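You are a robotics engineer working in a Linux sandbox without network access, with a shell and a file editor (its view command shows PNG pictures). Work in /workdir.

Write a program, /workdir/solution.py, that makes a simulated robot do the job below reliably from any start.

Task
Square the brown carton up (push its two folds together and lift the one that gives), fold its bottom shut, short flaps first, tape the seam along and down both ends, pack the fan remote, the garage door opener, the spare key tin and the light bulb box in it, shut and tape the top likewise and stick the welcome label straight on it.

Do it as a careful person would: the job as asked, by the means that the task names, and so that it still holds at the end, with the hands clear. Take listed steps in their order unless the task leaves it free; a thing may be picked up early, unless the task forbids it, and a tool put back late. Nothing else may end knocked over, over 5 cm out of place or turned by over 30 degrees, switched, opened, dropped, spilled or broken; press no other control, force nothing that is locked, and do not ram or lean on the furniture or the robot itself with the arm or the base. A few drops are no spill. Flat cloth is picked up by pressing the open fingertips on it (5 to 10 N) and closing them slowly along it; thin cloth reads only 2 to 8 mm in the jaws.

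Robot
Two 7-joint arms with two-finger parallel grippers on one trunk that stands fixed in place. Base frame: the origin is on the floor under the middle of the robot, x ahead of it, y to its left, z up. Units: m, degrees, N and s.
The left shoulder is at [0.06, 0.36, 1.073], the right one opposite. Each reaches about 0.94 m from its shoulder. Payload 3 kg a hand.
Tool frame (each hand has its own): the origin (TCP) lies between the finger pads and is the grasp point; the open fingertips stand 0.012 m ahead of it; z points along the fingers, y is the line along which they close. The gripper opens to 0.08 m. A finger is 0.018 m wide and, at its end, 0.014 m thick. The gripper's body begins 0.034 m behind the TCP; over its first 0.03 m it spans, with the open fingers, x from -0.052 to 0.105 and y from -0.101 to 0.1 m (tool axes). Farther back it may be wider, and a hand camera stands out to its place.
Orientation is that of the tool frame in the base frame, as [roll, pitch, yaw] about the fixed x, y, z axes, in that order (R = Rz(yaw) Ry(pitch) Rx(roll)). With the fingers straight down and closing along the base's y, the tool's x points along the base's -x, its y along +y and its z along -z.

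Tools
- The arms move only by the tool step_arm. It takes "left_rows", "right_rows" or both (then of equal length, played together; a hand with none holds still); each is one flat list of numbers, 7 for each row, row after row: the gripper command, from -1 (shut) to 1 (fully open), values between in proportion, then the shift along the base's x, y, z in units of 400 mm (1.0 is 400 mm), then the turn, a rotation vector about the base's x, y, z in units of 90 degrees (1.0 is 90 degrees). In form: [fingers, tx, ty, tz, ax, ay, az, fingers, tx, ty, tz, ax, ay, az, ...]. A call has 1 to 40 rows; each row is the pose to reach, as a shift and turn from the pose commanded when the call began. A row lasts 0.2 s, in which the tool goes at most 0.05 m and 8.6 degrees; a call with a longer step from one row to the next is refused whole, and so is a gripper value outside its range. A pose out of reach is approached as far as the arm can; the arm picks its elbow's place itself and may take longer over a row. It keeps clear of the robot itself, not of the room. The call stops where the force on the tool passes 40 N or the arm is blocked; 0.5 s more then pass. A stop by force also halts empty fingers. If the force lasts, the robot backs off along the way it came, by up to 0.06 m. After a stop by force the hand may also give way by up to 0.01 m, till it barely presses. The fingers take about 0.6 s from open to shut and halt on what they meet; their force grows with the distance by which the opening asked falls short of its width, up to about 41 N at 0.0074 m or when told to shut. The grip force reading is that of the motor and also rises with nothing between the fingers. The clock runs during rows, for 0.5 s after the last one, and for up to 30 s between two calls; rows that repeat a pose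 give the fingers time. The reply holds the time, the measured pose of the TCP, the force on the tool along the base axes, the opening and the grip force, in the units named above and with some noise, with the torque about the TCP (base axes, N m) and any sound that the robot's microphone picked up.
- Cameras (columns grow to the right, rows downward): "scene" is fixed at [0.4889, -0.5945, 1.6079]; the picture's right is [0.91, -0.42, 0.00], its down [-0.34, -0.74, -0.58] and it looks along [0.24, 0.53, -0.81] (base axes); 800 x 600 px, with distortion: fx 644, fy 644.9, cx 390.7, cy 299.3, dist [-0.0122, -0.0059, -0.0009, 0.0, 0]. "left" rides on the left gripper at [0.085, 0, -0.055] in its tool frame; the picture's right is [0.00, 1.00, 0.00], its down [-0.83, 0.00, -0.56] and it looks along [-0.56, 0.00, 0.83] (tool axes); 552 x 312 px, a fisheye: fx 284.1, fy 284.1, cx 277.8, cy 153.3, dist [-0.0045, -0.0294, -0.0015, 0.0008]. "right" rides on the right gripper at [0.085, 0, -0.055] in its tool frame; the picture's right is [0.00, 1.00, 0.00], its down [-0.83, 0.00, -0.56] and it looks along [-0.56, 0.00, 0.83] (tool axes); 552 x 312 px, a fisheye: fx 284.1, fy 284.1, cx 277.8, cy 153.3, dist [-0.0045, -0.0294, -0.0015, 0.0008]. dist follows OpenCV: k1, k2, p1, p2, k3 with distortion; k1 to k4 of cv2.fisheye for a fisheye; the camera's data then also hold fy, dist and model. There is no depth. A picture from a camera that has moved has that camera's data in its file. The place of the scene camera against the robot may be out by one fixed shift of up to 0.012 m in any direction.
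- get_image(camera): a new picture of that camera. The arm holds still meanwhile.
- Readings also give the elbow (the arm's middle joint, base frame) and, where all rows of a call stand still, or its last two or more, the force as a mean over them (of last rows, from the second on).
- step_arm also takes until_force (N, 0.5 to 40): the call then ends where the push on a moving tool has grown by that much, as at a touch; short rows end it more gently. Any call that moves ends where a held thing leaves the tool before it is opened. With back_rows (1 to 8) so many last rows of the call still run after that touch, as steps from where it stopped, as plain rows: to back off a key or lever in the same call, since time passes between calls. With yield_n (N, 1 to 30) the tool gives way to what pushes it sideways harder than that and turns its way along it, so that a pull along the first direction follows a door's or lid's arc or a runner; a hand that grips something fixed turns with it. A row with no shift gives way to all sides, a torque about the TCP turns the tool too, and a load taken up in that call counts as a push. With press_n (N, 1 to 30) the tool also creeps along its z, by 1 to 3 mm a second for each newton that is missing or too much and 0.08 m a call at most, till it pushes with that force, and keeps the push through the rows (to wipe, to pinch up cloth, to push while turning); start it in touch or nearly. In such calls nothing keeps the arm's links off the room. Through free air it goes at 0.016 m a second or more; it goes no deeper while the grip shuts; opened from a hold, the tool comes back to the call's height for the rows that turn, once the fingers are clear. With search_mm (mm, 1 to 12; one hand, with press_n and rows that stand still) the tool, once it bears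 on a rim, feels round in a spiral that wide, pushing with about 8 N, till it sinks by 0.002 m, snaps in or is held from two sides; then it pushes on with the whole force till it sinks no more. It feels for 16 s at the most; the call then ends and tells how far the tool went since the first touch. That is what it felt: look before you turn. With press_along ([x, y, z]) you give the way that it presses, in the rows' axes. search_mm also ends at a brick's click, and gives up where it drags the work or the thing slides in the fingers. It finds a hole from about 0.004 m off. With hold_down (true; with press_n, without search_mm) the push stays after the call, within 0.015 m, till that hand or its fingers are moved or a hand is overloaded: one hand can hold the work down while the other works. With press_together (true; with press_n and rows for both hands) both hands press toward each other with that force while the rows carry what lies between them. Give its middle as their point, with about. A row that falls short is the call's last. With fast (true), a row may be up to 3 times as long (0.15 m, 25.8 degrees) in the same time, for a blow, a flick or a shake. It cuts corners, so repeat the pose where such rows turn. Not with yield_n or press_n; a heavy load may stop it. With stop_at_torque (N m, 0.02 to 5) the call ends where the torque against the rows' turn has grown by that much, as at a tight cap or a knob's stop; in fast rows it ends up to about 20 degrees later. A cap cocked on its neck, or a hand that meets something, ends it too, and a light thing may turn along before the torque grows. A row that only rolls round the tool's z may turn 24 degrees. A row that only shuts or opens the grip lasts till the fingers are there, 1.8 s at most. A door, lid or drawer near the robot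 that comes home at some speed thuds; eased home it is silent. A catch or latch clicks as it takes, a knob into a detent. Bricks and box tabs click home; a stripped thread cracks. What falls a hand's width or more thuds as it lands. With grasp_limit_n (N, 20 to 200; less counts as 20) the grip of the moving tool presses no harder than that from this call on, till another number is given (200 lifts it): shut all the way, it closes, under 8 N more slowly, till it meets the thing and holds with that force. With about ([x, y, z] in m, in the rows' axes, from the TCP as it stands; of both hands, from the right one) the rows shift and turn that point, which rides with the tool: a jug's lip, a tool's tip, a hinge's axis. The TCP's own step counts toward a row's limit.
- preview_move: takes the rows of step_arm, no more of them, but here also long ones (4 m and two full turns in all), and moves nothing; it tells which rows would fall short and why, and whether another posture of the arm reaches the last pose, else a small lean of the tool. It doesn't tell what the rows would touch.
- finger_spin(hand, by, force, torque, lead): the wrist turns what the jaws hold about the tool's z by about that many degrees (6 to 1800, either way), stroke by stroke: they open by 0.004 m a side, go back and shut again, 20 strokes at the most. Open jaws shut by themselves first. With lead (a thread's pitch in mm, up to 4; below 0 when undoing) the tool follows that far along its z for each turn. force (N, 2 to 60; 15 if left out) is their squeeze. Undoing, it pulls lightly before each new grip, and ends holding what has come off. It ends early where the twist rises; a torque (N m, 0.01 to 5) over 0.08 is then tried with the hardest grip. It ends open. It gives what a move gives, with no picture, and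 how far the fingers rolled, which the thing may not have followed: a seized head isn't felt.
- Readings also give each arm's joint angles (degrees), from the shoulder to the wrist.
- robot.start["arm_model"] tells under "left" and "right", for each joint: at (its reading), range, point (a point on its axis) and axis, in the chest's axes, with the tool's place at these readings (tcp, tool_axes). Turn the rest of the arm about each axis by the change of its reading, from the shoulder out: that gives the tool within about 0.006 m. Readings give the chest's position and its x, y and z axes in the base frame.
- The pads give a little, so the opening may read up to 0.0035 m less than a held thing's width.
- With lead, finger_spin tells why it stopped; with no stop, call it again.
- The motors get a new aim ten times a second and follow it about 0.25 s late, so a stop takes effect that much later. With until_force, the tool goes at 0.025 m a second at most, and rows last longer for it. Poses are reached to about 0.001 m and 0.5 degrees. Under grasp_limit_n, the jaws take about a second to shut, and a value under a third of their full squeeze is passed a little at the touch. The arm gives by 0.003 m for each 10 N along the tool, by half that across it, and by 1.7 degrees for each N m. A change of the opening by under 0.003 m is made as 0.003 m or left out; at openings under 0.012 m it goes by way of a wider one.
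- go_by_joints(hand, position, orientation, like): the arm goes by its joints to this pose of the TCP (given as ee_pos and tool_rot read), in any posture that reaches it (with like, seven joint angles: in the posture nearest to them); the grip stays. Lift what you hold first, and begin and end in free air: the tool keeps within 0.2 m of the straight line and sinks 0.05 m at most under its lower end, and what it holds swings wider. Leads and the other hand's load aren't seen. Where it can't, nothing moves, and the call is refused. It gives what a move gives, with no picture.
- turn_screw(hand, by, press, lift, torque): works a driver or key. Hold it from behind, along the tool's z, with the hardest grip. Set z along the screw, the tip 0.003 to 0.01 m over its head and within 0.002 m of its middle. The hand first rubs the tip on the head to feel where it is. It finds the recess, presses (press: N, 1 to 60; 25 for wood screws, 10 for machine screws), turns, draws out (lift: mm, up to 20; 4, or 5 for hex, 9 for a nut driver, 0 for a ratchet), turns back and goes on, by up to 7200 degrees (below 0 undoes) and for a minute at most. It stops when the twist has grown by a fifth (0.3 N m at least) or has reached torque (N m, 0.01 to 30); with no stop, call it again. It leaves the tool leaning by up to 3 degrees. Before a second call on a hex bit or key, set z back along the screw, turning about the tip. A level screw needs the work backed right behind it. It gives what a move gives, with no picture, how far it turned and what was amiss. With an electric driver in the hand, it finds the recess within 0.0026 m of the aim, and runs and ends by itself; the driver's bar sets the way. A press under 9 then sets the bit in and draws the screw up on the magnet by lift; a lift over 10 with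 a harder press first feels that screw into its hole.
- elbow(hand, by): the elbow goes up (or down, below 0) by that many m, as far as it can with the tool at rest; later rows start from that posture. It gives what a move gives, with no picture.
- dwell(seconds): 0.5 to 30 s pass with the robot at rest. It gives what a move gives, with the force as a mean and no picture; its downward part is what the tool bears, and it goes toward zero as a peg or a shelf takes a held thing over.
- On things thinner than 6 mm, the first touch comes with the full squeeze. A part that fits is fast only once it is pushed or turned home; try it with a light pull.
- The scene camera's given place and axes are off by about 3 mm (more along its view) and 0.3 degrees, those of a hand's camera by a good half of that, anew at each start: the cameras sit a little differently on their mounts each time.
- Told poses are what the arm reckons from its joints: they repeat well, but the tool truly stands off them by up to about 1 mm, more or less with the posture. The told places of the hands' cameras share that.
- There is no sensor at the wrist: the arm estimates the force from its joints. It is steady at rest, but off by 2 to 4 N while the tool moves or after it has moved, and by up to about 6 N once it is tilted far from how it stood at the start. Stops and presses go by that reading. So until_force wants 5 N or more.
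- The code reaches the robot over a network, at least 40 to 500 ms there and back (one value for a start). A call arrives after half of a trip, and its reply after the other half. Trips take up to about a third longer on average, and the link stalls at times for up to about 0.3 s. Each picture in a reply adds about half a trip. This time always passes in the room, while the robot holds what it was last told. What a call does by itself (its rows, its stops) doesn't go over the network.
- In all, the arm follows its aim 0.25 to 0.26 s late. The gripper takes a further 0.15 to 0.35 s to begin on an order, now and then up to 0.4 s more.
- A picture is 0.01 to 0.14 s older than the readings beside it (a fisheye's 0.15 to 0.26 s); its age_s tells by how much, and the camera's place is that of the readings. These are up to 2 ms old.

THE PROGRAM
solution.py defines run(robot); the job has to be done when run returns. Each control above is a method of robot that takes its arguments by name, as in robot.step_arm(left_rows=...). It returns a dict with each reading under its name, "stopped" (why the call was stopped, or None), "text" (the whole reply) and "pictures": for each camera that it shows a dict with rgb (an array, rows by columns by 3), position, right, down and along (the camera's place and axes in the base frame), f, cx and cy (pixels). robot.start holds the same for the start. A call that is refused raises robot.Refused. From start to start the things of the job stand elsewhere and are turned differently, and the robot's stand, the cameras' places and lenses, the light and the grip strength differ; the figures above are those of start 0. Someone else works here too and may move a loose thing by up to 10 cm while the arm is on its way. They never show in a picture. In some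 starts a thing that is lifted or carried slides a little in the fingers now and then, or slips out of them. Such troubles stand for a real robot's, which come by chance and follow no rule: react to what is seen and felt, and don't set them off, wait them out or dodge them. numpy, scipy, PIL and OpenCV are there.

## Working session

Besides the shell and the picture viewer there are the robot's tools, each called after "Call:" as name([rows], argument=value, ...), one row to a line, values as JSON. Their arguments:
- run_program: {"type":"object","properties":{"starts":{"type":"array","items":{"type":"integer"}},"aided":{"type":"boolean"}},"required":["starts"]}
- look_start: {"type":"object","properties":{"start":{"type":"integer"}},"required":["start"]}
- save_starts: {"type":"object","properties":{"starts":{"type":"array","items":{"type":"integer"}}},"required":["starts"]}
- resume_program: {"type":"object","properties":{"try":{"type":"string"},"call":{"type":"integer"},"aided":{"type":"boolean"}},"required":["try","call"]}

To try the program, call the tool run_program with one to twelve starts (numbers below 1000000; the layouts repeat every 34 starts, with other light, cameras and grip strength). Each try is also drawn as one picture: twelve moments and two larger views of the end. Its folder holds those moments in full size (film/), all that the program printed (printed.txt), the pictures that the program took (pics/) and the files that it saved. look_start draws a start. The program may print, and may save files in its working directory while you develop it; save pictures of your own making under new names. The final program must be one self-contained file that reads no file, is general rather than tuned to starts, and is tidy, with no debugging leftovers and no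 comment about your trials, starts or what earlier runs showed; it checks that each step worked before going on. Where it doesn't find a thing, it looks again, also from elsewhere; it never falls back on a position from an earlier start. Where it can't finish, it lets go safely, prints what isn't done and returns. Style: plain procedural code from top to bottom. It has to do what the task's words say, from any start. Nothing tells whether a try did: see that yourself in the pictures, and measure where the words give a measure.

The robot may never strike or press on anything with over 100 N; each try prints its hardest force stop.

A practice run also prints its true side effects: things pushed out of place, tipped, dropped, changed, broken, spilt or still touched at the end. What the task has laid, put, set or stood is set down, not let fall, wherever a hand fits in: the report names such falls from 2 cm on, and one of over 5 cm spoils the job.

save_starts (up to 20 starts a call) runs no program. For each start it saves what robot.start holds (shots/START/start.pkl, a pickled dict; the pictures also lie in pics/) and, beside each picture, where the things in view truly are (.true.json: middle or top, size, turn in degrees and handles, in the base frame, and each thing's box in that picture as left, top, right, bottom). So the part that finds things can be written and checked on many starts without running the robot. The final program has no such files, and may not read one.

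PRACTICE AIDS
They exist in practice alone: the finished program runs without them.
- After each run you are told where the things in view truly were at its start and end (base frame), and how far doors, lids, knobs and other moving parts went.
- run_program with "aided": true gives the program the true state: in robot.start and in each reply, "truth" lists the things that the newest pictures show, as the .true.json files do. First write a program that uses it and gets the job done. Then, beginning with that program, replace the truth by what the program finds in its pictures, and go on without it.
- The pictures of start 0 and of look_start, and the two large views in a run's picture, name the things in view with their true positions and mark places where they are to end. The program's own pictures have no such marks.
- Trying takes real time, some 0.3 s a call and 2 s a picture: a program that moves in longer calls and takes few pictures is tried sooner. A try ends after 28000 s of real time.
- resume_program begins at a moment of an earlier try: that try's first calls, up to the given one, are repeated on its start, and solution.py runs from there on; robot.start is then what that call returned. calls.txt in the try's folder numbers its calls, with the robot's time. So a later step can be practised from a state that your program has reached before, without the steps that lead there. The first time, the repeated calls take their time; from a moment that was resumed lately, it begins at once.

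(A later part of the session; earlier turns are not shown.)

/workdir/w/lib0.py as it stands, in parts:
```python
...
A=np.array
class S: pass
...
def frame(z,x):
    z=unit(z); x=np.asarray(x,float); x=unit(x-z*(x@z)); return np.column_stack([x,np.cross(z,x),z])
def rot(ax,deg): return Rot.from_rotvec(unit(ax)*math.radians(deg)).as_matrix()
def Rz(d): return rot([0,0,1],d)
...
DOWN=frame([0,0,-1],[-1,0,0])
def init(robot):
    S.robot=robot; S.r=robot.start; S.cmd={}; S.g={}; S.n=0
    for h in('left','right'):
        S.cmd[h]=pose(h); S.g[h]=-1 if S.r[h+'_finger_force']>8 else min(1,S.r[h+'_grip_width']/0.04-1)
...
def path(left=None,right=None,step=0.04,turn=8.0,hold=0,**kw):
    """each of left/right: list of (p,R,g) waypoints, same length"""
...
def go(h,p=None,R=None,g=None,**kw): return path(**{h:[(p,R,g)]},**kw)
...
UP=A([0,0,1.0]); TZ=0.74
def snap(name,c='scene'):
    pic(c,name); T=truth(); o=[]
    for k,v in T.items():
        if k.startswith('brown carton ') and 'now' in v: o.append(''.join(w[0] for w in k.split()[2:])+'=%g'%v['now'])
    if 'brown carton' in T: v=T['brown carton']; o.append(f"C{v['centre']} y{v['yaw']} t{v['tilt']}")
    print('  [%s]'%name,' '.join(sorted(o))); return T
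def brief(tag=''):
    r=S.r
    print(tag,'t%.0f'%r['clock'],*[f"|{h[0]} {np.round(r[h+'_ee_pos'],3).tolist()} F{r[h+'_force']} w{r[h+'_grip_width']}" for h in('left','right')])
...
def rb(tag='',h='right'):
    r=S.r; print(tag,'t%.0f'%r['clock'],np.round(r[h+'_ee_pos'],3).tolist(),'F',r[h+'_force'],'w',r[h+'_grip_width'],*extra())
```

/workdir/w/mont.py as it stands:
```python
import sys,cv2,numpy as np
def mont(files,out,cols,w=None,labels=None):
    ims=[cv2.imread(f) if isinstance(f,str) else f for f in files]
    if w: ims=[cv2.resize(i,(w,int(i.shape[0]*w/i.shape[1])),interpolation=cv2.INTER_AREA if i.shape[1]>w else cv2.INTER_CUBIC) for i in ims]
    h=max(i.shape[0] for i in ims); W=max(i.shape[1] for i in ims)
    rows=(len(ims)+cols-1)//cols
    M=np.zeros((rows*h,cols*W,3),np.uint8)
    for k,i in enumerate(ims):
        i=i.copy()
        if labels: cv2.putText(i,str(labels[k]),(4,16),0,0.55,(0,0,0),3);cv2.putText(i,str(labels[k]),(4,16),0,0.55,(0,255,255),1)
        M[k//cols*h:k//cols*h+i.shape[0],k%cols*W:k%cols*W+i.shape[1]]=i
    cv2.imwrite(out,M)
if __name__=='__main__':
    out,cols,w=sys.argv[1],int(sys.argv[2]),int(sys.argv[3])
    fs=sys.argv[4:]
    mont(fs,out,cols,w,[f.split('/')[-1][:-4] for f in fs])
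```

Call:
resume_program(try="runs/015_start19", call=76, aided=true)

```text
start 19: the program ran to its end; ended at 123 s after 22 calls; force stops 0; side effects: none; picture: runs/017_start19/film.png
truly, at the start (base frame, m): brown carton middle [0.634, -0.133, 0.742], turned -83.0 degrees; fan remote middle [0.723, 0.176, 0.75], turned -26.0 degrees; brown carton inside top [0.59, -0.139, 0.823], turned -83.0 degrees; garage door opener middle [0.478, 0.138, 0.75], turned 42.0 degrees; spare key tin middle [0.593, 0.082, 0.752], turned 43.0 degrees; light bulb box middle [0.679, 0.067, 0.759], turned -82.0 degrees; welcome label middle [0.821, 0.051, 0.815], turned -100.0 degrees; globe bulb middle [0.53, 0.438, 0.772], turned -90.0 degrees; brown carton back bottom flap middle [0.564, -0.304, 0.751], turned to 0.0 degrees (shut 90.0, open 0.0); brown carton back wall middle [0.654, -0.292, 0.751], turned to 178.0 degrees (shut 90.0, open 0.0); brown carton right bottom flap middle [0.571, -0.333, 0.745], turned to -0.0 degrees (shut 90.0, open 0.0); brown carton right wall middle [0.658, -0.322, 0.745], turned to 2.0 degrees (shut 90.0, open 0.0); finial nut middle [0.53, 0.482, 0.774], turned -90.0 degrees; brown carton back top flap middle [0.745, -0.28, 0.751], turned to 0.0 degrees (shut 90.0, open 0.0); center post middle [0.53, 0.525, 0.791], turned -90.0 degrees; brown carton right top flap middle [0.745, -0.311, 0.745], turned to -0.0 degrees (shut 90.0, open 0.0)
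truly, at the end (base frame, m): brown carton middle [0.519, -0.198, 0.871], turned -85.0 degrees; fan remote middle [0.723, 0.176, 0.75], turned -26.0 degrees; brown carton inside top [0.601, -0.191, 0.916], turned -85.0 degrees; garage door opener middle [0.478, 0.138, 0.75], turned 42.0 degrees; spare key tin middle [0.593, 0.082, 0.752], turned 43.0 degrees; light bulb box middle [0.681, 0.067, 0.759], turned -80.0 degrees; welcome label middle [0.821, 0.051, 0.815], turned -100.0 degrees; brown carton left bottom flap middle [0.594, -0.119, 0.936], turned to 64.1 degrees (shut 90.0, open 0.0); brown carton right bottom flap middle [0.609, -0.269, 0.935], turned to 66.2 degrees (shut 90.0, open 0.0); brown carton left wall middle [0.592, -0.083, 0.871], turned to 87.7 degrees (shut 90.0, open 0.0); brown carton right wall middle [0.611, -0.306, 0.871], turned to 87.7 degrees (shut 90.0, open 0.0); brown carton back bottom flap middle [0.683, -0.191, 0.963], turned to 0.0 degrees (shut 90.0, open 0.0); brown carton front bottom flap middle [0.52, -0.198, 0.963], turned to 0.1 degrees (shut 90.0, open 0.0); brown carton back wall middle [0.683, -0.191, 0.871], turned to 92.3 degrees (shut 90.0, open 0.0); brown carton right top flap middle [0.61, -0.306, 0.784], turned to -0.0 degrees (shut 90.0, open 0.0); brown carton left top flap middle [0.592, -0.083, 0.784], turned to 0.0 degrees (shut 90.0, open 0.0)
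truly, parts that move: brown carton back bottom flap turns from 90 (shut) to 0 (open) degrees: 0 at the start, 0 to 0 on the way, 0 at the end; brown carton back wall turns from 90 (shut) to 0 (open) degrees: 178 at the start, 89.2 to 178 on the way, 92.3 at the end; brown carton right bottom flap turns from 90 (shut) to 0 (open) degrees: -0 at the start, -0 to 127.2 on the way, 66.2 at the end; brown carton right wall turns from 90 (shut) to 0 (open) degrees: 2 at the start, 2 to 90.8 on the way, 87.7 at the end; brown carton back top flap turns from 90 (shut) to 0 (open) degrees: 0 at the start, 0 to 0.8 on the way, 0.3 at the end; brown carton right top flap turns from 90 (shut) to 0 (open) degrees: -0 at the start, -0 to -0 on the way, -0 at the end; brown carton left bottom flap turns from 90 (shut) to 0 (open) degrees: 0 at the start, 0 to 123.6 on the way, 64.1 at the end; brown carton left wall turns from 90 (shut) to 0 (open) degrees: 90.8 at the start, 87.7 to 90.8 on the way, 87.7 at the end
 t90 |l [0.621, -0.004, 1.037] F[-2.9, -3.3, 2.2] w0.04 |r [0.662, -0.378, 1.037] F[-3.5, 1.8, 0.3] w0.04
pre t97 |l [0.594, -0.041, 0.988] F[-0.3, -0.3, 0.5] w0.0 |r [0.626, -0.348, 0.988] F[-1.3, -0.4, 1.4] w0.0
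  [s0] C[0.519, -0.205, 0.871] y-84.0 t90 bbf=0 btf=0 bw=89.2 fbf=0.1 ftf=0.9 lbf=0 ltf=0 lw=90.8 rbf=-0 rtf=-0 rw=90.8
60 t100 |l [0.602, -0.115, 0.957] F[-1.3, 0.7, 7.7] w0.0 |r [0.619, -0.274, 0.957] F[-0.2, 0.4, 8.5] w0.0
  [a60] C[0.519, -0.2, 0.871] y-85.0 t90 bbf=0 btf=0.1 bw=91.9 fbf=0.1 ftf=0.9 lbf=55.2 ltf=0 lw=88.1 rbf=55.7 rtf=-0 rw=88.1
back t102 |l [0.596, -0.061, 0.987] F[-1.3, -1.6, 2.3] w0.0 |r [0.624, -0.328, 0.988] F[-1.3, 0.8, -0.8] w0.0
  [b60] C[0.519, -0.199, 0.871] y-84.0 t90 bbf=0 btf=0.2 bw=92.2 fbf=0.1 ftf=0.9 lbf=25.8 ltf=0 lw=87.8 rbf=25.9 rtf=-0 rw=87.8
100 t106 |l [0.602, -0.119, 0.938] F[-0.1, -6.2, 8.3] w0.0 |r [0.618, -0.27, 0.937] F[-0.6, 4.5, 6.1] w0.0
  [a100] C[0.519, -0.199, 0.871] y-85.0 t90 bbf=0 btf=0.2 bw=92.1 fbf=0.1 ftf=1.1 lbf=87.8 ltf=0 lw=87.9 rbf=92.2 rtf=-0 rw=87.9
back t108 |l [0.598, -0.072, 0.987] F[-0.6, -1.2, 3.5] w0.0 |r [0.623, -0.316, 0.988] F[-0.8, 0.9, 2.2] w0.0
  [b100] C[0.519, -0.199, 0.871] y-85.0 t90 bbf=0 btf=0.4 bw=92.2 fbf=0.1 ftf=0.9 lbf=43.9 ltf=0 lw=87.8 rbf=46.5 rtf=-0 rw=87.8
120 t112 |l [0.602, -0.117, 0.927] F[-2.0, -3.8, 6.1] w0.0 |r [0.618, -0.272, 0.926] F[-1.2, 3.6, 6.6] w0.0
  [a120] C[0.52, -0.199, 0.871] y-85.0 t90 bbf=0 btf=0.4 bw=92.3 fbf=0.1 ftf=1 lbf=110 ltf=0 lw=87.7 rbf=112.3 rtf=-0 rw=87.7
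back t115 |l [0.596, -0.061, 0.988] F[-1.3, -2.3, 2.7] w0.0 |r [0.624, -0.328, 0.987] F[-1.0, 0.7, 0.7] w0.0
  [b120] C[0.52, -0.199, 0.871] y-85.0 t90 bbf=0 btf=0.4 bw=92.3 fbf=0.1 ftf=1 lbf=56.3 ltf=0 lw=87.7 rbf=57.8 rtf=-0 rw=87.7
135 t119 |l [0.602, -0.114, 0.921] F[-0.2, -1.8, 8.2] w0.0 |r [0.619, -0.276, 0.92] F[0.5, 0.3, 10.5] w0.0
  [a135] C[0.52, -0.198, 0.871] y-85.0 t90 bbf=0 btf=0.8 bw=92.2 fbf=0.1 ftf=0.6 lbf=123.6 ltf=0 lw=87.8 rbf=127.2 rtf=-0 rw=87.8
back t121 |l [0.596, -0.061, 0.988] F[-1.0, -1.8, 1.8] w0.0 |r [0.624, -0.328, 0.988] F[-0.7, 0.4, -1.3] w0.0
  [b135] C[0.519, -0.198, 0.871] y-85.0 t90 bbf=0 btf=0.3 bw=92.3 fbf=0.1 ftf=1.1 lbf=64.1 ltf=0 lw=87.7 rbf=66.2 rtf=-0 rw=87.7
  [s1] C[0.519, -0.198, 0.871] y-85.0 t90 bbf=0 bw=92.3 fbf=0.1 lbf=64.1 ltf=0 lw=87.7 rbf=66.2 rtf=-0 rw=87.7
```

```bash
cd /workdir
cp w/e1.py w/e_short.py; tail -3 runs/017_start19/calls.txt
cat > w/e1.py <<'E'
def run(robot):
    init(robot)
    C=A([0.601,-0.1945,0]); e=Rz(-85)@[1,0,0]; n=-np.cross(UP,e)
    R=frame(-UP,n)
    path(left=[([0.5,0.15,1.12],DOWN,None)],right=[(S.cmd['right'][0]+[0,0,0.06],None,0.0)])
    for s,nm in((-n,'n'),(n,'f')):
        H=C-s*0.0815+UP*0.922
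        go('right',H+UP*0.13,R,0.0); go('right',H+UP*0.105)
        go('right',H+UP*0.08,until_force=6); rb('touch')
        z0=S.cmd['right'][0][2]-0.012-H[2]; print('L',z0)
        def P(f,i=0.002):
            fr=math.radians(f); return H+(0.082-i)*(math.sin(fr)*s+math.cos(fr)*UP)+UP*(0.012+0.00175*math.sin(fr))-s*0.003*math.sin(fr),R,None
        go('right',*P(0),hold=1); rb(0)
        for a,b in((0,20),(20,50),(50,88)):
            path(right=[P(f) for f in np.linspace(a,b,8)[1:]],hold=1); rb(b); snap(f'{nm}{b}','right')
        go('right',S.cmd['right'][0]+UP*0.13-s*0.02,step=0.02); snap(f'{nm}r','right')
    go('right',[0.5,-0.42,1.12],DOWN)
    R=rot(n,0)@frame(-UP*math.cos(0.5)+e*math.sin(0.5),e)
    T=C-e*0.02+UP*0.924
    go('left',T+UP*0.12-R[:,2]*0.012,R,1.0); snap('l0','left')
    go('left',T+UP*0.02-R[:,2]*0.012,step=0.015); rb('l',"left")
    go('left',T+UP*0.002-R[:,2]*0.012,step=0.005,hold=2); rb('l',"left"); snap('l1','left'); snap('s1')
E
cat w/lib0.py w/e1.py > solution.py
```

```text
96 121.4 s get_image
97 122.8 s step_arm
98 122.9 s get_image
```

Call:
resume_program(try="runs/017_start19", call=98, aided=true)

```text
start 19: the program ran to its end; ended at 160 s after 32 calls; force stops 3, the hardest at 48 N; side effects: ho carton front bottom is still touched; picture: runs/018_start19/film.png
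truly, at the start (base frame, m): brown carton middle [0.634, -0.133, 0.742], turned -83.0 degrees; fan remote middle [0.723, 0.176, 0.75], turned -26.0 degrees; brown carton inside top [0.59, -0.139, 0.823], turned -83.0 degrees; garage door opener middle [0.478, 0.138, 0.75], turned 42.0 degrees; spare key tin middle [0.593, 0.082, 0.752], turned 43.0 degrees; light bulb box middle [0.679, 0.067, 0.759], turned -82.0 degrees; welcome label middle [0.821, 0.051, 0.815], turned -100.0 degrees; globe bulb middle [0.53, 0.438, 0.772], turned -90.0 degrees; brown carton back bottom flap middle [0.564, -0.304, 0.751], turned to 0.0 degrees (shut 90.0, open 0.0); brown carton back wall middle [0.654, -0.292, 0.751], turned to 178.0 degrees (shut 90.0, open 0.0); brown carton right bottom flap middle [0.571, -0.333, 0.745], turned to -0.0 degrees (shut 90.0, open 0.0); brown carton right wall middle [0.658, -0.322, 0.745], turned to 2.0 degrees (shut 90.0, open 0.0); finial nut middle [0.53, 0.482, 0.774], turned -90.0 degrees; brown carton back top flap middle [0.745, -0.28, 0.751], turned to 0.0 degrees (shut 90.0, open 0.0); center post middle [0.53, 0.525, 0.791], turned -90.0 degrees; brown carton right top flap middle [0.745, -0.311, 0.745], turned to -0.0 degrees (shut 90.0, open 0.0)
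truly, at the end (base frame, m): brown carton middle [0.577, -0.195, 0.871], turned -84.0 degrees; fan remote middle [0.723, 0.176, 0.75], turned -26.0 degrees; brown carton inside top [0.659, -0.187, 0.916], turned -84.0 degrees; garage door opener middle [0.478, 0.138, 0.75], turned 42.0 degrees; spare key tin middle [0.593, 0.082, 0.752], turned 43.0 degrees; light bulb box middle [0.681, 0.067, 0.759], turned -80.0 degrees; welcome label middle [0.821, 0.051, 0.815], turned -100.0 degrees; brown carton front bottom flap middle [0.576, -0.195, 0.962], turned to -1.0 degrees (shut 90.0, open 0.0); brown carton left bottom flap middle [0.65, -0.116, 0.936], turned to 63.8 degrees (shut 90.0, open 0.0); brown carton right bottom flap middle [0.668, -0.265, 0.935], turned to 66.1 degrees (shut 90.0, open 0.0); brown carton back bottom flap middle [0.74, -0.186, 0.963], turned to 0.0 degrees (shut 90.0, open 0.0); brown carton left wall middle [0.649, -0.079, 0.871], turned to 87.4 degrees (shut 90.0, open 0.0); brown carton back wall middle [0.741, -0.186, 0.872], turned to 92.6 degrees (shut 90.0, open 0.0); brown carton right wall middle [0.67, -0.302, 0.871], turned to 87.4 degrees (shut 90.0, open 0.0); brown carton front top flap middle [0.573, -0.196, 0.78], turned to -7.1 degrees (shut 90.0, open 0.0); brown carton left top flap middle [0.649, -0.08, 0.784], turned to 0.5 degrees (shut 90.0, open 0.0)
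truly, parts that move: brown carton back bottom flap turns from 90 (shut) to 0 (open) degrees: 0 at the start, 0 to 0 on the way, 0 at the end; brown carton back wall turns from 90 (shut) to 0 (open) degrees: 178 at the start, 89.2 to 178 on the way, 92.6 at the end; brown carton right bottom flap turns from 90 (shut) to 0 (open) degrees: -0 at the start, -0 to 127.2 on the way, 66.1 at the end; brown carton right wall turns from 90 (shut) to 0 (open) degrees: 2 at the start, 2 to 90.8 on the way, 87.4 at the end; brown carton back top flap turns from 90 (shut) to 0 (open) degrees: 0 at the start, 0 to 4 on the way, 3.9 at the end; brown carton right top flap turns from 90 (shut) to 0 (open) degrees: -0 at the start, -0.3 to -0 on the way, -0.1 at the end; brown carton left bottom flap turns from 90 (shut) to 0 (open) degrees: 0 at the start, 0 to 123.6 on the way, 63.8 at the end; brown carton left wall turns from 90 (shut) to 0 (open) degrees: 90.8 at the start, 87.4 to 90.8 on the way, 87.4 at the end
d one
50 t134 [0.575, -0.196, 1.015] F [-2.4, -0.4, 9.1] w 0.04 stopped in row 8 (right hand): the force on the tool passed its limit at 47 N (the readings are from after the stop); the commanded pose is now the measured one
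  [n50] C[0.569, -0.194, 0.871] y-85.0 t90 bbf=0 bw=90.9 fbf=1.3 ftf=-6.4 lbf=64 lw=89.1 rbf=66.1 rtf=-0.3 rw=89.1
   stopped: stopped in row 2 (right hand): the force on the tool passed its limit at 42 N (the readings are from after the stop); the commanded pose is now the measured one
88 t135 [0.582, -0.196, 1.014] F [-3.3, -2.0, 10.1] w 0.04 stopped in row 2 (right hand): the force on the tool passed its limit at 42 N (the readings are from after the stop); the commanded pose is now the measured one
  [n88] C[0.579, -0.193, 0.87] y-85.0 t89 bbf=0 bw=91.7 fbf=0.4 ftf=-12.7 lbf=64 lw=88.3 rbf=66.1 rtf=-0.1 rw=88.3
  [nr] C[0.577, -0.194, 0.871] y-85.0 t90 bbf=0 bw=92 fbf=0.3 ftf=-6.3 lbf=64 ltf=0.3 lw=88 rbf=66 rw=88
touch t141 [0.682, -0.187, 0.998] F [-0.1, -0.4, 2.1] w 0.04
L 0.06799999999999995
0 t142 [0.682, -0.187, 1.01] F [1.2, -1.6, -0.9] w 0.04
20 t144 [0.656, -0.19, 1.006] F [0.6, 0.6, -0.5] w 0.04
  [f20] C[0.577, -0.194, 0.871] y-85.0 t90 bbf=0 btf=3.3 bw=92 fbf=0.3 ftf=-6.3 lbf=64 lw=88 rbf=66 rw=88
50 t147 [0.623, -0.192, 0.983] F [-1.6, -0.2, 1.5] w 0.04
  [f50] C[0.577, -0.194, 0.871] y-85.0 t90 bbf=0 bw=92 fbf=0.3 ftf=-6.3 lbf=64 ltf=0.3 lw=88 rbf=66 rw=88
88 t149 [0.606, -0.193, 0.939] F [1.6, 1.6, 10.7] w 0.0375
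  [f88] C[0.576, -0.195, 0.871] y-85.0 t90 bbf=0 bw=91.9 fbf=0.3 ftf=-6.5 lbf=66.2 ltf=0.3 lw=88.1 rbf=69.5 rw=88.1
  [fr] C[0.576, -0.195, 0.871] y-85.0 t90 bbf=0 bw=91.9 fbf=0.3 ftf=-6.4 lbf=63.9 ltf=0.3 lw=88.1 rbf=66.2 rw=88.1
  [l0] C[0.576, -0.195, 0.871] y-85.0 t90 bbf=0 btf=3.6 bw=91.9 fbf=0.3 ftf=-6.4 lbf=63.9 lw=88.1 rbf=66.2 rw=88.1
l t159 [0.6, -0.168, 0.973] F [-2.7, 0.1, 28.3] w 0.0799
   stopped: stopped in row 3 (left hand): the force on the tool passed its limit at 48 N (the readings are from after the stop); the commanded pose is now the measured one
l t160 [0.601, -0.168, 0.977] F [-0.7, -0.1, 11.8] w 0.0799 stopped in row 3 (left hand): the force on the tool passed its limit at 48 N (the readings are from after the stop); the commanded pose is now the measured one
  [l1] C[0.578, -0.195, 0.871] y-84.0 t90 bbf=0 bw=92.6 fbf=-1 ftf=-7.1 lbf=63.8 ltf=0.5 lw=87.4 rbf=66.1 rw=87.4
  [s1] C[0.577, -0.195, 0.871] y-84.0 t90 bbf=0 bw=92.6 fbf=-1 ftf=-7.1 lbf=63.8 ltf=0.5 lw=87.4 rbf=66.1 rw=87.4
```

```bash
cd /workdir; head -14 runs/018_start19/printed.txt | cut -c1-200; python w/mont.py w/t.png 2 552 runs/018_start19/n20.png runs/018_start19/n50.png runs/018_start19/l0.png runs/018_start19/s1.png
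```

```text
   stopped: stopped in row 1 (right hand): the force on the tool changed by as much as was asked; the commanded pose now lies on the row's line, as far along as the tool got
touch t129 [0.52, -0.201, 1.016] F [-0.9, 0.2, 0.8] w 0.04 stopped in row 1 (right hand): the force on the tool changed by as much as was asked; the commanded pose now lies on the row's line, as far a
L 0.08150000000000002
0 t130 [0.52, -0.202, 1.015] F [-1.2, 0.7, 3.0] w 0.0399
20 t132 [0.545, -0.2, 1.014] F [-5.3, -1.4, 10.5] w 0.04
  [n20] C[0.536, -0.198, 0.871] y-86.0 t90 bbf=0 bw=90 fbf=5.9 ftf=-5.3 lbf=64.2 lw=90 rbf=66.1 rtf=-0 rw=90
   stopped: stopped in row 8 (right hand): the force on the tool passed its limit at 47 N (the readings are from after the stop); the commanded pose is now the measured one
50 t134 [0.575, -0.196, 1.015] F [-2.4, -0.4, 9.1] w 0.04 stopped in row 8 (right hand): the force on the tool passed its limit at 47 N (the readings are from after the stop); the commanded pose is no
  [n50] C[0.569, -0.194, 0.871] y-85.0 t90 bbf=0 bw=90.9 fbf=1.3 ftf=-6.4 lbf=64 lw=89.1 rbf=66.1 rtf=-0.3 rw=89.1
   stopped: stopped in row 2 (right hand): the force on the tool passed its limit at 42 N (the readings are from after the stop); the commanded pose is now the measured one
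88 t135 [0.582, -0.196, 1.014] F [-3.3, -2.0, 10.1] w 0.04 stopped in row 2 (right hand): the force on the tool passed its limit at 42 N (the readings are from after the stop); the commanded pose is n
  [n88] C[0.579, -0.193, 0.87] y-85.0 t89 bbf=0 bw=91.7 fbf=0.4 ftf=-12.7 lbf=64 lw=88.3 rbf=66.1 rtf=-0.1 rw=88.3
  [nr] C[0.577, -0.194, 0.871] y-85.0 t90 bbf=0 bw=92 fbf=0.3 ftf=-6.3 lbf=64 ltf=0.3 lw=88 rbf=66 rw=88
touch t141 [0.682, -0.187, 0.998] F [-0.1, -0.4, 2.1] w 0.04
```

View /workdir/w/t.png

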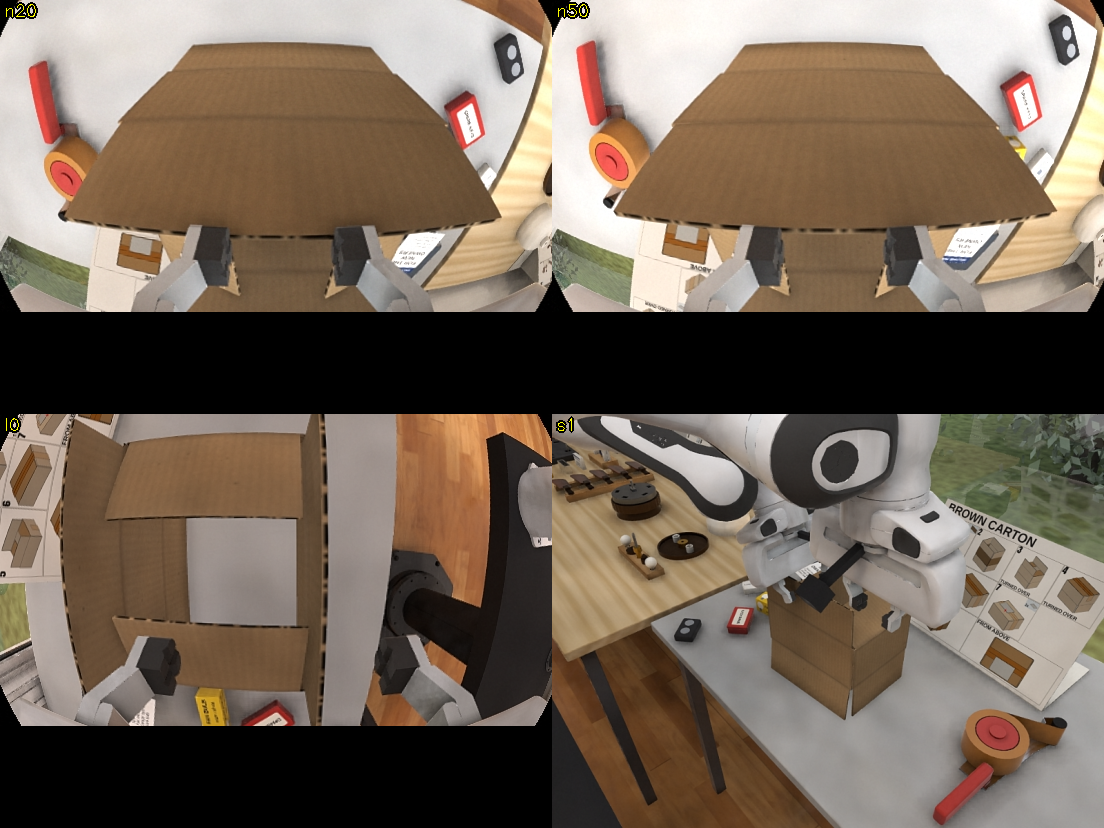

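```bash
cd /workdir; cat > w/e1.py <<'E'
def run(robot):
    init(robot)
    C=A([0.601,-0.1945,0]); e=Rz(-85)@[1,0,0]; n=-np.cross(UP,e)
    R=frame(-UP,n)
    t=math.radians(33); RL=frame(-n*math.cos(t)-UP*math.sin(t),-UP)
    tipL=C+n*(0.0835+0.005)+UP*0.905
    path(left=[([0.46,0.05,1.05],DOWN,0.5),(tipL+n*0.03-RL[:,2]*0.012,RL,None),(tipL-RL[:,2]*0.012,RL,None)])
    path(right=[(S.cmd['right'][0]+[0,0,0.06],None,0.0)])
    s=n; H=C-s*0.0815+UP*0.922
    def P(f,r=0.068):
        fr=math.radians(f); return H+r*(math.sin(fr)*s+math.cos(fr)*UP)+UP*(0.012+0.00175*math.sin(fr))-s*(0.009+0.00175*math.cos(fr)),R,None
    go('right',H+UP*0.13-s*0.025,R,0.0); go('right',H+UP*0.08-s*0.025,hold=2); brief('pre')
    for f in (0,4,8,12,16,20,25,30,40):
        if not path(right=[P(f)],step=0.004,hold=2): break
        brief(f); snap(f'f{f}','right')
    go('right',S.cmd['right'][0]+UP*0.04-s*0.05,step=0.02); snap('r','right')
E
cat w/lib0.py w/e1.py > solution.py
```

```text
(no output)
```

Call:
resume_program(try="runs/017_start19", call=98, aided=true)

```text
start 19: the program ran to its end; ended at 149 s after 24 calls; force stops 0; side effects: ho carton back bottom is still touched; picture: runs/019_start19/film.png
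truly, at the start (base frame, m): brown carton middle [0.634, -0.133, 0.742], turned -83.0 degrees; fan remote middle [0.723, 0.176, 0.75], turned -26.0 degrees; brown carton inside top [0.59, -0.139, 0.823], turned -83.0 degrees; garage door opener middle [0.478, 0.138, 0.75], turned 42.0 degrees; spare key tin middle [0.593, 0.082, 0.752], turned 43.0 degrees; light bulb box middle [0.679, 0.067, 0.759], turned -82.0 degrees; welcome label middle [0.821, 0.051, 0.815], turned -100.0 degrees; globe bulb middle [0.53, 0.438, 0.772], turned -90.0 degrees; brown carton back bottom flap middle [0.564, -0.304, 0.751], turned to 0.0 degrees (shut 90.0, open 0.0); brown carton back wall middle [0.654, -0.292, 0.751], turned to 178.0 degrees (shut 90.0, open 0.0); brown carton right bottom flap middle [0.571, -0.333, 0.745], turned to -0.0 degrees (shut 90.0, open 0.0); brown carton right wall middle [0.658, -0.322, 0.745], turned to 2.0 degrees (shut 90.0, open 0.0); finial nut middle [0.53, 0.482, 0.774], turned -90.0 degrees; brown carton back top flap middle [0.745, -0.28, 0.751], turned to 0.0 degrees (shut 90.0, open 0.0); center post middle [0.53, 0.525, 0.791], turned -90.0 degrees; brown carton right top flap middle [0.745, -0.311, 0.745], turned to -0.0 degrees (shut 90.0, open 0.0)
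truly, at the end (base frame, m): brown carton middle [0.551, -0.195, 0.869], turned -85.0 degrees; fan remote middle [0.723, 0.176, 0.75], turned -26.0 degrees; brown carton inside top [0.622, -0.188, 0.928], turned -85.0 degrees; garage door opener middle [0.478, 0.138, 0.75], turned 42.0 degrees; spare key tin middle [0.593, 0.082, 0.752], turned 43.0 degrees; light bulb box middle [0.681, 0.067, 0.759], turned -80.0 degrees; welcome label middle [0.821, 0.051, 0.815], turned -100.0 degrees; brown carton back bottom flap middle [0.694, -0.188, 0.989], turned to 1.3 degrees (shut 90.0, open 0.0); brown carton front bottom flap middle [0.535, -0.196, 0.959], turned to 1.3 degrees (shut 90.0, open 0.0); brown carton back wall middle [0.711, -0.186, 0.9], turned to 92.1 degrees (shut 90.0, open 0.0); brown carton right bottom flap middle [0.627, -0.266, 0.947], turned to 66.1 degrees (shut 90.0, open 0.0); brown carton left bottom flap middle [0.611, -0.117, 0.948], turned to 64.0 degrees (shut 90.0, open 0.0); brown carton front top flap middle [0.568, -0.193, 0.78], turned to 1.1 degrees (shut 90.0, open 0.0); brown carton right wall middle [0.641, -0.302, 0.884], turned to 87.9 degrees (shut 90.0, open 0.0); brown carton left wall middle [0.621, -0.079, 0.884], turned to 87.9 degrees (shut 90.0, open 0.0); brown carton right top flap middle [0.657, -0.3, 0.798], turned to -0.0 degrees (shut 90.0, open 0.0)
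truly, parts that move: brown carton back bottom flap turns from 90 (shut) to 0 (open) degrees: 0 at the start, 0 to 5.9 on the way, 1.3 at the end; brown carton back wall turns from 90 (shut) to 0 (open) degrees: 178 at the start, 90.2 to 178 on the way, 92.1 at the end; brown carton right bottom flap turns from 90 (shut) to 0 (open) degrees: -0 at the start, -0 to 66.3 on the way, 66.1 at the end; brown carton right wall turns from 90 (shut) to 0 (open) degrees: 2 at the start, 2 to 89.8 on the way, 87.9 at the end; brown carton back top flap turns from 90 (shut) to 0 (open) degrees: 0 at the start, 0 to 0.5 on the way, 0.5 at the end; brown carton right top flap turns from 90 (shut) to 0 (open) degrees: -0 at the start, -0 to -0 on the way, -0 at the end; brown carton left bottom flap turns from 90 (shut) to 0 (open) degrees: 64.1 at the start, 64 to 64.1 on the way, 64 at the end; brown carton left wall turns from 90 (shut) to 0 (open) degrees: 87.7 at the start, 87.4 to 89.8 on the way, 87.9 at the end
pre t133 |l [0.504, -0.203, 0.912] F[-0.5, -1.6, -0.8] w0.0596 |r [0.707, -0.184, 1.002] F[-0.7, 0.0, 0.5] w0.04
0 t135 |l [0.503, -0.203, 0.912] F[-1.3, -1.5, -0.6] w0.0596 |r [0.693, -0.186, 1.002] F[2.9, 0.1, -0.6] w0.04
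  [f0] C[0.521, -0.198, 0.871] y-85.0 t90 bbf=1 bw=92.3 fbf=0.1 ftf=0.7 lbf=64 ltf=0 lw=87.7 rbf=66.2 rw=87.7
4 t137 |l [0.502, -0.203, 0.912] F[-1.9, -2.0, -0.8] w0.0596 |r [0.689, -0.186, 1.003] F[0.9, -0.5, 0.7] w0.04
  [f4] C[0.52, -0.199, 0.871] y-85.0 t89 bbf=3.9 bw=91 fbf=0.1 ftf=0.2 lbf=64 lw=89 rbf=66.2 rtf=-0 rw=89
8 t138 |l [0.502, -0.203, 0.912] F[-2.4, -2.2, -0.9] w0.0596 |r [0.684, -0.187, 1.002] F[3.3, 0.1, 1.4] w0.04
  [f8] C[0.521, -0.198, 0.871] y-85.0 t87 bbf=5.8 bw=90.2 fbf=0.1 ftf=-0.5 lbf=64 lw=89.8 rbf=66.3 rtf=-0 rw=89.8
12 t140 |l [0.502, -0.203, 0.912] F[-2.6, -2.0, -1.3] w0.0596 |r [0.68, -0.187, 1.001] F[2.8, 1.1, 2.3] w0.04
  [f12] C[0.525, -0.198, 0.871] y-85.0 t82 bbf=5.8 bw=90.2 fbf=0.1 ftf=-0.5 lbf=64 lw=89.8 rbf=66.3 rtf=-0 rw=89.8
16 t141 |l [0.501, -0.204, 0.912] F[-4.4, -1.5, -1.6] w0.0596 |r [0.676, -0.188, 1.001] F[4.8, -0.5, 0.9] w0.04
  [f16] C[0.528, -0.198, 0.869] y-85.0 t78 bbf=5.8 btf=0.5 bw=90.2 fbf=0.1 ftf=-0.5 lbf=64 lw=89.8 rbf=66.3 rw=89.8
20 t143 |l [0.5, -0.204, 0.911] F[-7.0, -2.1, -2.7] w0.0596 |r [0.672, -0.188, 1.001] F[8.7, 0.0, 4.1] w0.04
  [f20] C[0.532, -0.197, 0.866] y-85.0 t72 bbf=5.8 btf=0.5 bw=90.2 fbf=0.1 ftf=-0.5 lbf=64 lw=89.8 rbf=66.3 rw=89.8
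25 t144 |l [0.497, -0.206, 0.91] F[-11.6, -2.4, -3.4] w0.0596 |r [0.668, -0.189, 1.001] F[12.7, 2.3, 5.4] w0.04
  [f25] C[0.53, -0.197, 0.865] y-85.0 t71 bbf=5.8 btf=0.5 bw=90.2 fbf=0.1 ftf=-0.5 lbf=64 lw=89.8 rbf=66.3 rw=89.8
30 t146 |l [0.494, -0.206, 0.909] F[-16.7, -3.8, -5.8] w0.0596 |r [0.665, -0.189, 1.001] F[17.3, 1.8, 7.0] w0.04
  [f30] C[0.528, -0.198, 0.864] y-85.0 t70 bbf=5.8 btf=0.5 bw=90.2 fbf=0.7 ftf=-0.5 lbf=64 lw=89.8 rbf=66.3 rw=89.8
40 t148 |l [0.488, -0.208, 0.907] F[-25.9, -2.8, -10.4] w0.0596 |r [0.658, -0.19, 0.998] F[27.7, 1.2, 14.1] w0.04
  [f40] C[0.523, -0.198, 0.862] y-85.0 t68 bbf=5.9 btf=0.5 bw=90.2 fbf=2.4 ftf=1.1 lbf=64 lw=89.8 rbf=66.3 rw=89.8
  [r] C[0.551, -0.195, 0.869] y-85.0 t79 bbf=1.3 bw=92.1 fbf=1.3 ftf=1.1 lbf=64 lw=87.9 rbf=66.1 rtf=-0 rw=87.9
```

```bash
cd /workdir
cat > w/e1.py <<'E'
def flap_pose(H,s,n,f,r,th=55,ph=25,across=-0.01):
    t,p,fr=math.radians(th),math.radians(ph),math.radians(f)
    z=math.cos(t)*s-math.sin(t)*UP; yu=math.sin(t)*s+math.cos(t)*UP
    R=frame(z,math.cos(p)*n-math.sin(p)*yu)
    d=math.sin(fr)*s+math.cos(fr)*UP; nf=-math.cos(fr)*s+math.sin(fr)*UP
    reach=0.009*abs(R[:,0]@nf)+0.014*abs(R[:,1]@nf)
    tip=H+r*d+nf*(0.002+reach)+n*across
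    return tip-0.012*z,R,-1
def run(robot):
    init(robot); brief()
    C=A([0.601,-0.1945,0]); e=Rz(-85)@[1,0,0]; n=-np.cross(UP,e)
    sd={'left':e,'right':-e}
    def fp(h,f,r=0.035,th=50,ph=27,up=0):
        s=sd[h]; p,R,g=flap_pose(C-s*0.112+UP*0.918,s,n,f,r,th,ph); return p+UP*up,R,g
    path(left=[fp('left',55,up=0.03),fp('left',55)],right=[fp('right',55,up=0.03),fp('right',55)])
    F=[70,85,100,115]
    path(left=[fp('left',f,th=45) for f in F],right=[fp('right',f) for f in F],step=0.008)
    for fm in (140,155,170):
        th=lambda f: np.interp(f,[115,170],[50,82])
        path(right=[fp('right',f,th=th(f)) for f in np.linspace(115,fm,8)],step=0.005,turn=4,hold=1); brief(fm); snap(f'a{fm}','right')
        if fm==170: robot.dwell(seconds=8); snap('dw','right')
        path(right=[fp('right',f,th=th(f)) for f in np.linspace(fm,55,8)],step=0.01); snap(f'b{fm}','right')
        path(right=[fp('right',f) for f in F],step=0.008)
    path(left=[fp('left',55),fp('left',55,up=0.08)],right=[fp('right',55),fp('right',55,up=0.08)]); snap('end','right')
E
cat w/lib0.py w/e1.py > solution.py
```

```text
(no output)
```

Call:
resume_program(try="runs/017_start19", call=98, aided=true)

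```text
start 19: the program ran to its end; ended at 158 s after 21 calls; force stops 0; side effects: none; picture: runs/020_start19/film.png
truly, at the start (base frame, m): brown carton middle [0.634, -0.133, 0.742], turned -83.0 degrees; fan remote middle [0.723, 0.176, 0.75], turned -26.0 degrees; brown carton inside top [0.59, -0.139, 0.823], turned -83.0 degrees; garage door opener middle [0.478, 0.138, 0.75], turned 42.0 degrees; spare key tin middle [0.593, 0.082, 0.752], turned 43.0 degrees; light bulb box middle [0.679, 0.067, 0.759], turned -82.0 degrees; welcome label middle [0.821, 0.051, 0.815], turned -100.0 degrees; globe bulb middle [0.53, 0.438, 0.772], turned -90.0 degrees; brown carton back bottom flap middle [0.564, -0.304, 0.751], turned to 0.0 degrees (shut 90.0, open 0.0); brown carton back wall middle [0.654, -0.292, 0.751], turned to 178.0 degrees (shut 90.0, open 0.0); brown carton right bottom flap middle [0.571, -0.333, 0.745], turned to -0.0 degrees (shut 90.0, open 0.0); brown carton right wall middle [0.658, -0.322, 0.745], turned to 2.0 degrees (shut 90.0, open 0.0); finial nut middle [0.53, 0.482, 0.774], turned -90.0 degrees; brown carton back top flap middle [0.745, -0.28, 0.751], turned to 0.0 degrees (shut 90.0, open 0.0); center post middle [0.53, 0.525, 0.791], turned -90.0 degrees; brown carton right top flap middle [0.745, -0.311, 0.745], turned to -0.0 degrees (shut 90.0, open 0.0)
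truly, at the end (base frame, m): brown carton middle [0.519, -0.189, 0.871], turned -86.0 degrees; fan remote middle [0.723, 0.176, 0.75], turned -26.0 degrees; brown carton inside top [0.601, -0.183, 0.916], turned -86.0 degrees; garage door opener middle [0.478, 0.138, 0.75], turned 42.0 degrees; spare key tin middle [0.593, 0.082, 0.752], turned 43.0 degrees; light bulb box middle [0.681, 0.067, 0.759], turned -80.0 degrees; welcome label middle [0.821, 0.051, 0.815], turned -100.0 degrees; brown carton left bottom flap middle [0.594, -0.111, 0.936], turned to 64.1 degrees (shut 90.0, open 0.0); brown carton right bottom flap middle [0.608, -0.257, 0.915], turned to 95.1 degrees (shut 90.0, open 0.0); brown carton back bottom flap middle [0.683, -0.183, 0.963], turned to -0.0 degrees (shut 90.0, open 0.0); brown carton front bottom flap middle [0.519, -0.189, 0.963], turned to 0.1 degrees (shut 90.0, open 0.0); brown carton right wall middle [0.61, -0.297, 0.871], turned to 87.7 degrees (shut 90.0, open 0.0); brown carton left wall middle [0.593, -0.074, 0.871], turned to 87.7 degrees (shut 90.0, open 0.0); brown carton back wall middle [0.683, -0.183, 0.871], turned to 92.3 degrees (shut 90.0, open 0.0); brown carton right top flap middle [0.61, -0.297, 0.784], turned to -0.0 degrees (shut 90.0, open 0.0); brown carton left top flap middle [0.593, -0.074, 0.784], turned to 0.0 degrees (shut 90.0, open 0.0)
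truly, parts that move: brown carton back bottom flap turns from 90 (shut) to 0 (open) degrees: 0 at the start, 0 to 0 on the way, -0 at the end; brown carton back wall turns from 90 (shut) to 0 (open) degrees: 178 at the start, 92.2 to 178 on the way, 92.3 at the end; brown carton right bottom flap turns from 90 (shut) to 0 (open) degrees: -0 at the start, -0 to 156.5 on the way, 95.1 at the end; brown carton right wall turns from 90 (shut) to 0 (open) degrees: 2 at the start, 2 to 87.8 on the way, 87.7 at the end; brown carton back top flap turns from 90 (shut) to 0 (open) degrees: 0 at the start, 0 to 0 on the way, 0 at the end; brown carton right top flap turns from 90 (shut) to 0 (open) degrees: -0 at the start, -0 to -0 on the way, -0 at the end; brown carton left bottom flap turns from 90 (shut) to 0 (open) degrees: 64.1 at the start, 64.1 to 107.5 on the way, 64.1 at the end; brown carton left wall turns from 90 (shut) to 0 (open) degrees: 87.7 at the start, 87.5 to 87.8 on the way, 87.7 at the end
 t123 |l [0.59, -0.001, 1.047] F[0.0, -0.8, 0.5] w0.0 |r [0.63, -0.388, 1.048] F[-0.2, 1.9, 0.4] w0.0
140 t129 |l [0.605, -0.111, 0.93] F[-1.2, -0.3, 6.9] w0.0 |r [0.619, -0.273, 0.917] F[-1.1, 0.8, 7.1] w0.0
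  [a140] C[0.52, -0.197, 0.871] y-86.0 t90 bbf=0 bw=92.3 fbf=0.1 lbf=107.1 ltf=0 lw=87.8 rbf=131.9 rtf=-0 rw=87.8
  [b140] C[0.519, -0.198, 0.871] y-86.0 t90 bbf=0 bw=92.4 fbf=0.1 lbf=107.4 ltf=0 lw=87.6 rbf=72.3 rtf=-0 rw=87.6
155 t135 |l [0.605, -0.112, 0.93] F[-0.7, -1.4, 6.2] w0.0 |r [0.619, -0.276, 0.908] F[-3.3, 1.4, 6.3] w0.0
  [a155] C[0.52, -0.197, 0.871] y-86.0 t90 bbf=0 bw=92.4 fbf=0.1 lbf=107.2 ltf=0 lw=87.6 rbf=146.7 rtf=-0 rw=87.6
  [b155] C[0.519, -0.198, 0.871] y-86.0 t90 bbf=0 bw=92.4 fbf=0.1 lbf=107.3 ltf=0 lw=87.6 rbf=80.4 rtf=-0 rw=87.6
170 t143 |l [0.604, -0.113, 0.93] F[-0.4, -3.1, 6.0] w0.0 |r [0.619, -0.278, 0.903] F[-2.8, 4.8, 9.5] w0.0
  [a170] C[0.519, -0.198, 0.871] y-86.0 t90 bbf=-0 bw=92.5 fbf=0.1 lbf=107.2 ltf=0 lw=87.5 rbf=156.3 rtf=-0 rw=87.5
  [dw] C[0.519, -0.199, 0.871] y-85.0 t90 bbf=-0 bw=92.5 fbf=0.1 lbf=107.2 ltf=0 lw=87.5 rbf=156.5 rtf=-0 rw=87.5
  [b170] C[0.519, -0.199, 0.872] y-86.0 t90 bbf=-0 bw=92.3 fbf=0.1 lbf=107.5 ltf=0 lw=87.7 rbf=95 rtf=-0 rw=87.7
  [end] C[0.519, -0.189, 0.871] y-86.0 t90 bbf=-0 bw=92.3 fbf=0.1 lbf=64.1 ltf=0 lw=87.7 rbf=95.1 rtf=-0 rw=87.7
```

```bash
cd /workdir
cat > w/e1.py <<'E'
def flap_pose(H,s,n,f,r,th=55,ph=25,across=-0.01):
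    t,p,fr=math.radians(th),math.radians(ph),math.radians(f)
    z=math.cos(t)*s-math.sin(t)*UP; yu=math.sin(t)*s+math.cos(t)*UP
    R=frame(z,math.cos(p)*n-math.sin(p)*yu)
    d=math.sin(fr)*s+math.cos(fr)*UP; nf=-math.cos(fr)*s+math.sin(fr)*UP
    reach=0.009*abs(R[:,0]@nf)+0.014*abs(R[:,1]@nf)
    tip=H+r*d+nf*(0.002+reach)+n*across
    return tip-0.012*z,R,-1
def boxpose(T):
    v=T['brown carton']; e=Rz(v['yaw'])@[1,0,0]; n=-np.cross(UP,e)
    return A([*v['centre'][:2],0])-n*0.0815,e,n
def run(robot):
    init(robot)
    C=A([0.601,-0.1945,0]); e=Rz(-85)@[1,0,0]; n=-np.cross(UP,e)
    sd={'left':e,'right':-e}
    def fp(h,f,r=0.035,th=45,ph=27,up=0):
        s=sd[h]; p,R,g=flap_pose(C-s*0.112+UP*0.918,s,n,f,r,th,ph); return p+UP*up,R,g
    path(**{h:[fp(h,55,up=0.03),fp(h,55)] for h in sd})
    F=[70,85,100,115]
    path(**{h:[fp(h,f) for f in F] for h in sd},step=0.008)
    th=lambda f: np.interp(f,[115,170],[45,82])
    for h in sd:
        path(**{h:[fp(h,f,th=th(f)) for f in np.linspace(115,162,8)]},step=0.005,turn=5); robot.dwell(seconds=5); snap('a'+h,h)
        path(**{h:[fp(h,f,th=th(f)) for f in np.linspace(162,115,6)]},step=0.01)
    path(**{h:[fp(h,100),fp(h,85),fp(h,85,up=0.13)] for h in sd},step=0.02)
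    C,e,n=boxpose(snap('end','right'))
    R=frame(-UP,n)
    path(left=[([0.5,0.15,1.12],DOWN,None)],right=[(S.cmd['right'][0]+[0,0,0.03],None,0.0)])
    for s,nm in((-n,'n'),(n,'f')):
        H=C-s*0.0815+UP*0.922
        go('right',H+UP*0.13,R,0.0); go('right',H+UP*0.105)
        def P(f,i=0.002):
            fr=math.radians(f); return H+(0.082-i)*(math.sin(fr)*s+math.cos(fr)*UP)+UP*(0.012+0.00175*math.sin(fr))-s*0.003*math.sin(fr),R,None
        go('right',*P(0),step=0.005,hold=1); rb(0)
        for a,b in((0,20),(20,50),(50,88)):
            if not path(right=[P(f) for f in np.linspace(a,b,8)[1:]],hold=1): return
            rb(b); snap(f'{nm}{b}','right')
        robot.dwell(seconds=3)
        path(right=[P(f,-0.002) for f in(70,55,40)]+[(H+s*0.05+UP*0.13,None,None)],step=0.02); C,e,n=boxpose(snap(f'{nm}r','right'))
    go('right',[0.5,-0.42,1.12],DOWN)
    R=frame(-UP*math.cos(0.5)+e*math.sin(0.5),e)
    T=C-e*0.02+UP*0.924
    go('left',T+UP*0.12-R[:,2]*0.012,R,1.0); snap('l0','left')
    go('left',T+UP*0.02-R[:,2]*0.012,step=0.015); rb('l',"left")
    go('left',T+UP*0.002-R[:,2]*0.012,step=0.005,hold=2); rb('l',"left"); snap('l1','left'); snap('s1')
E
cat w/lib0.py w/e1.py > solution.py
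```

```text
(no output)
```

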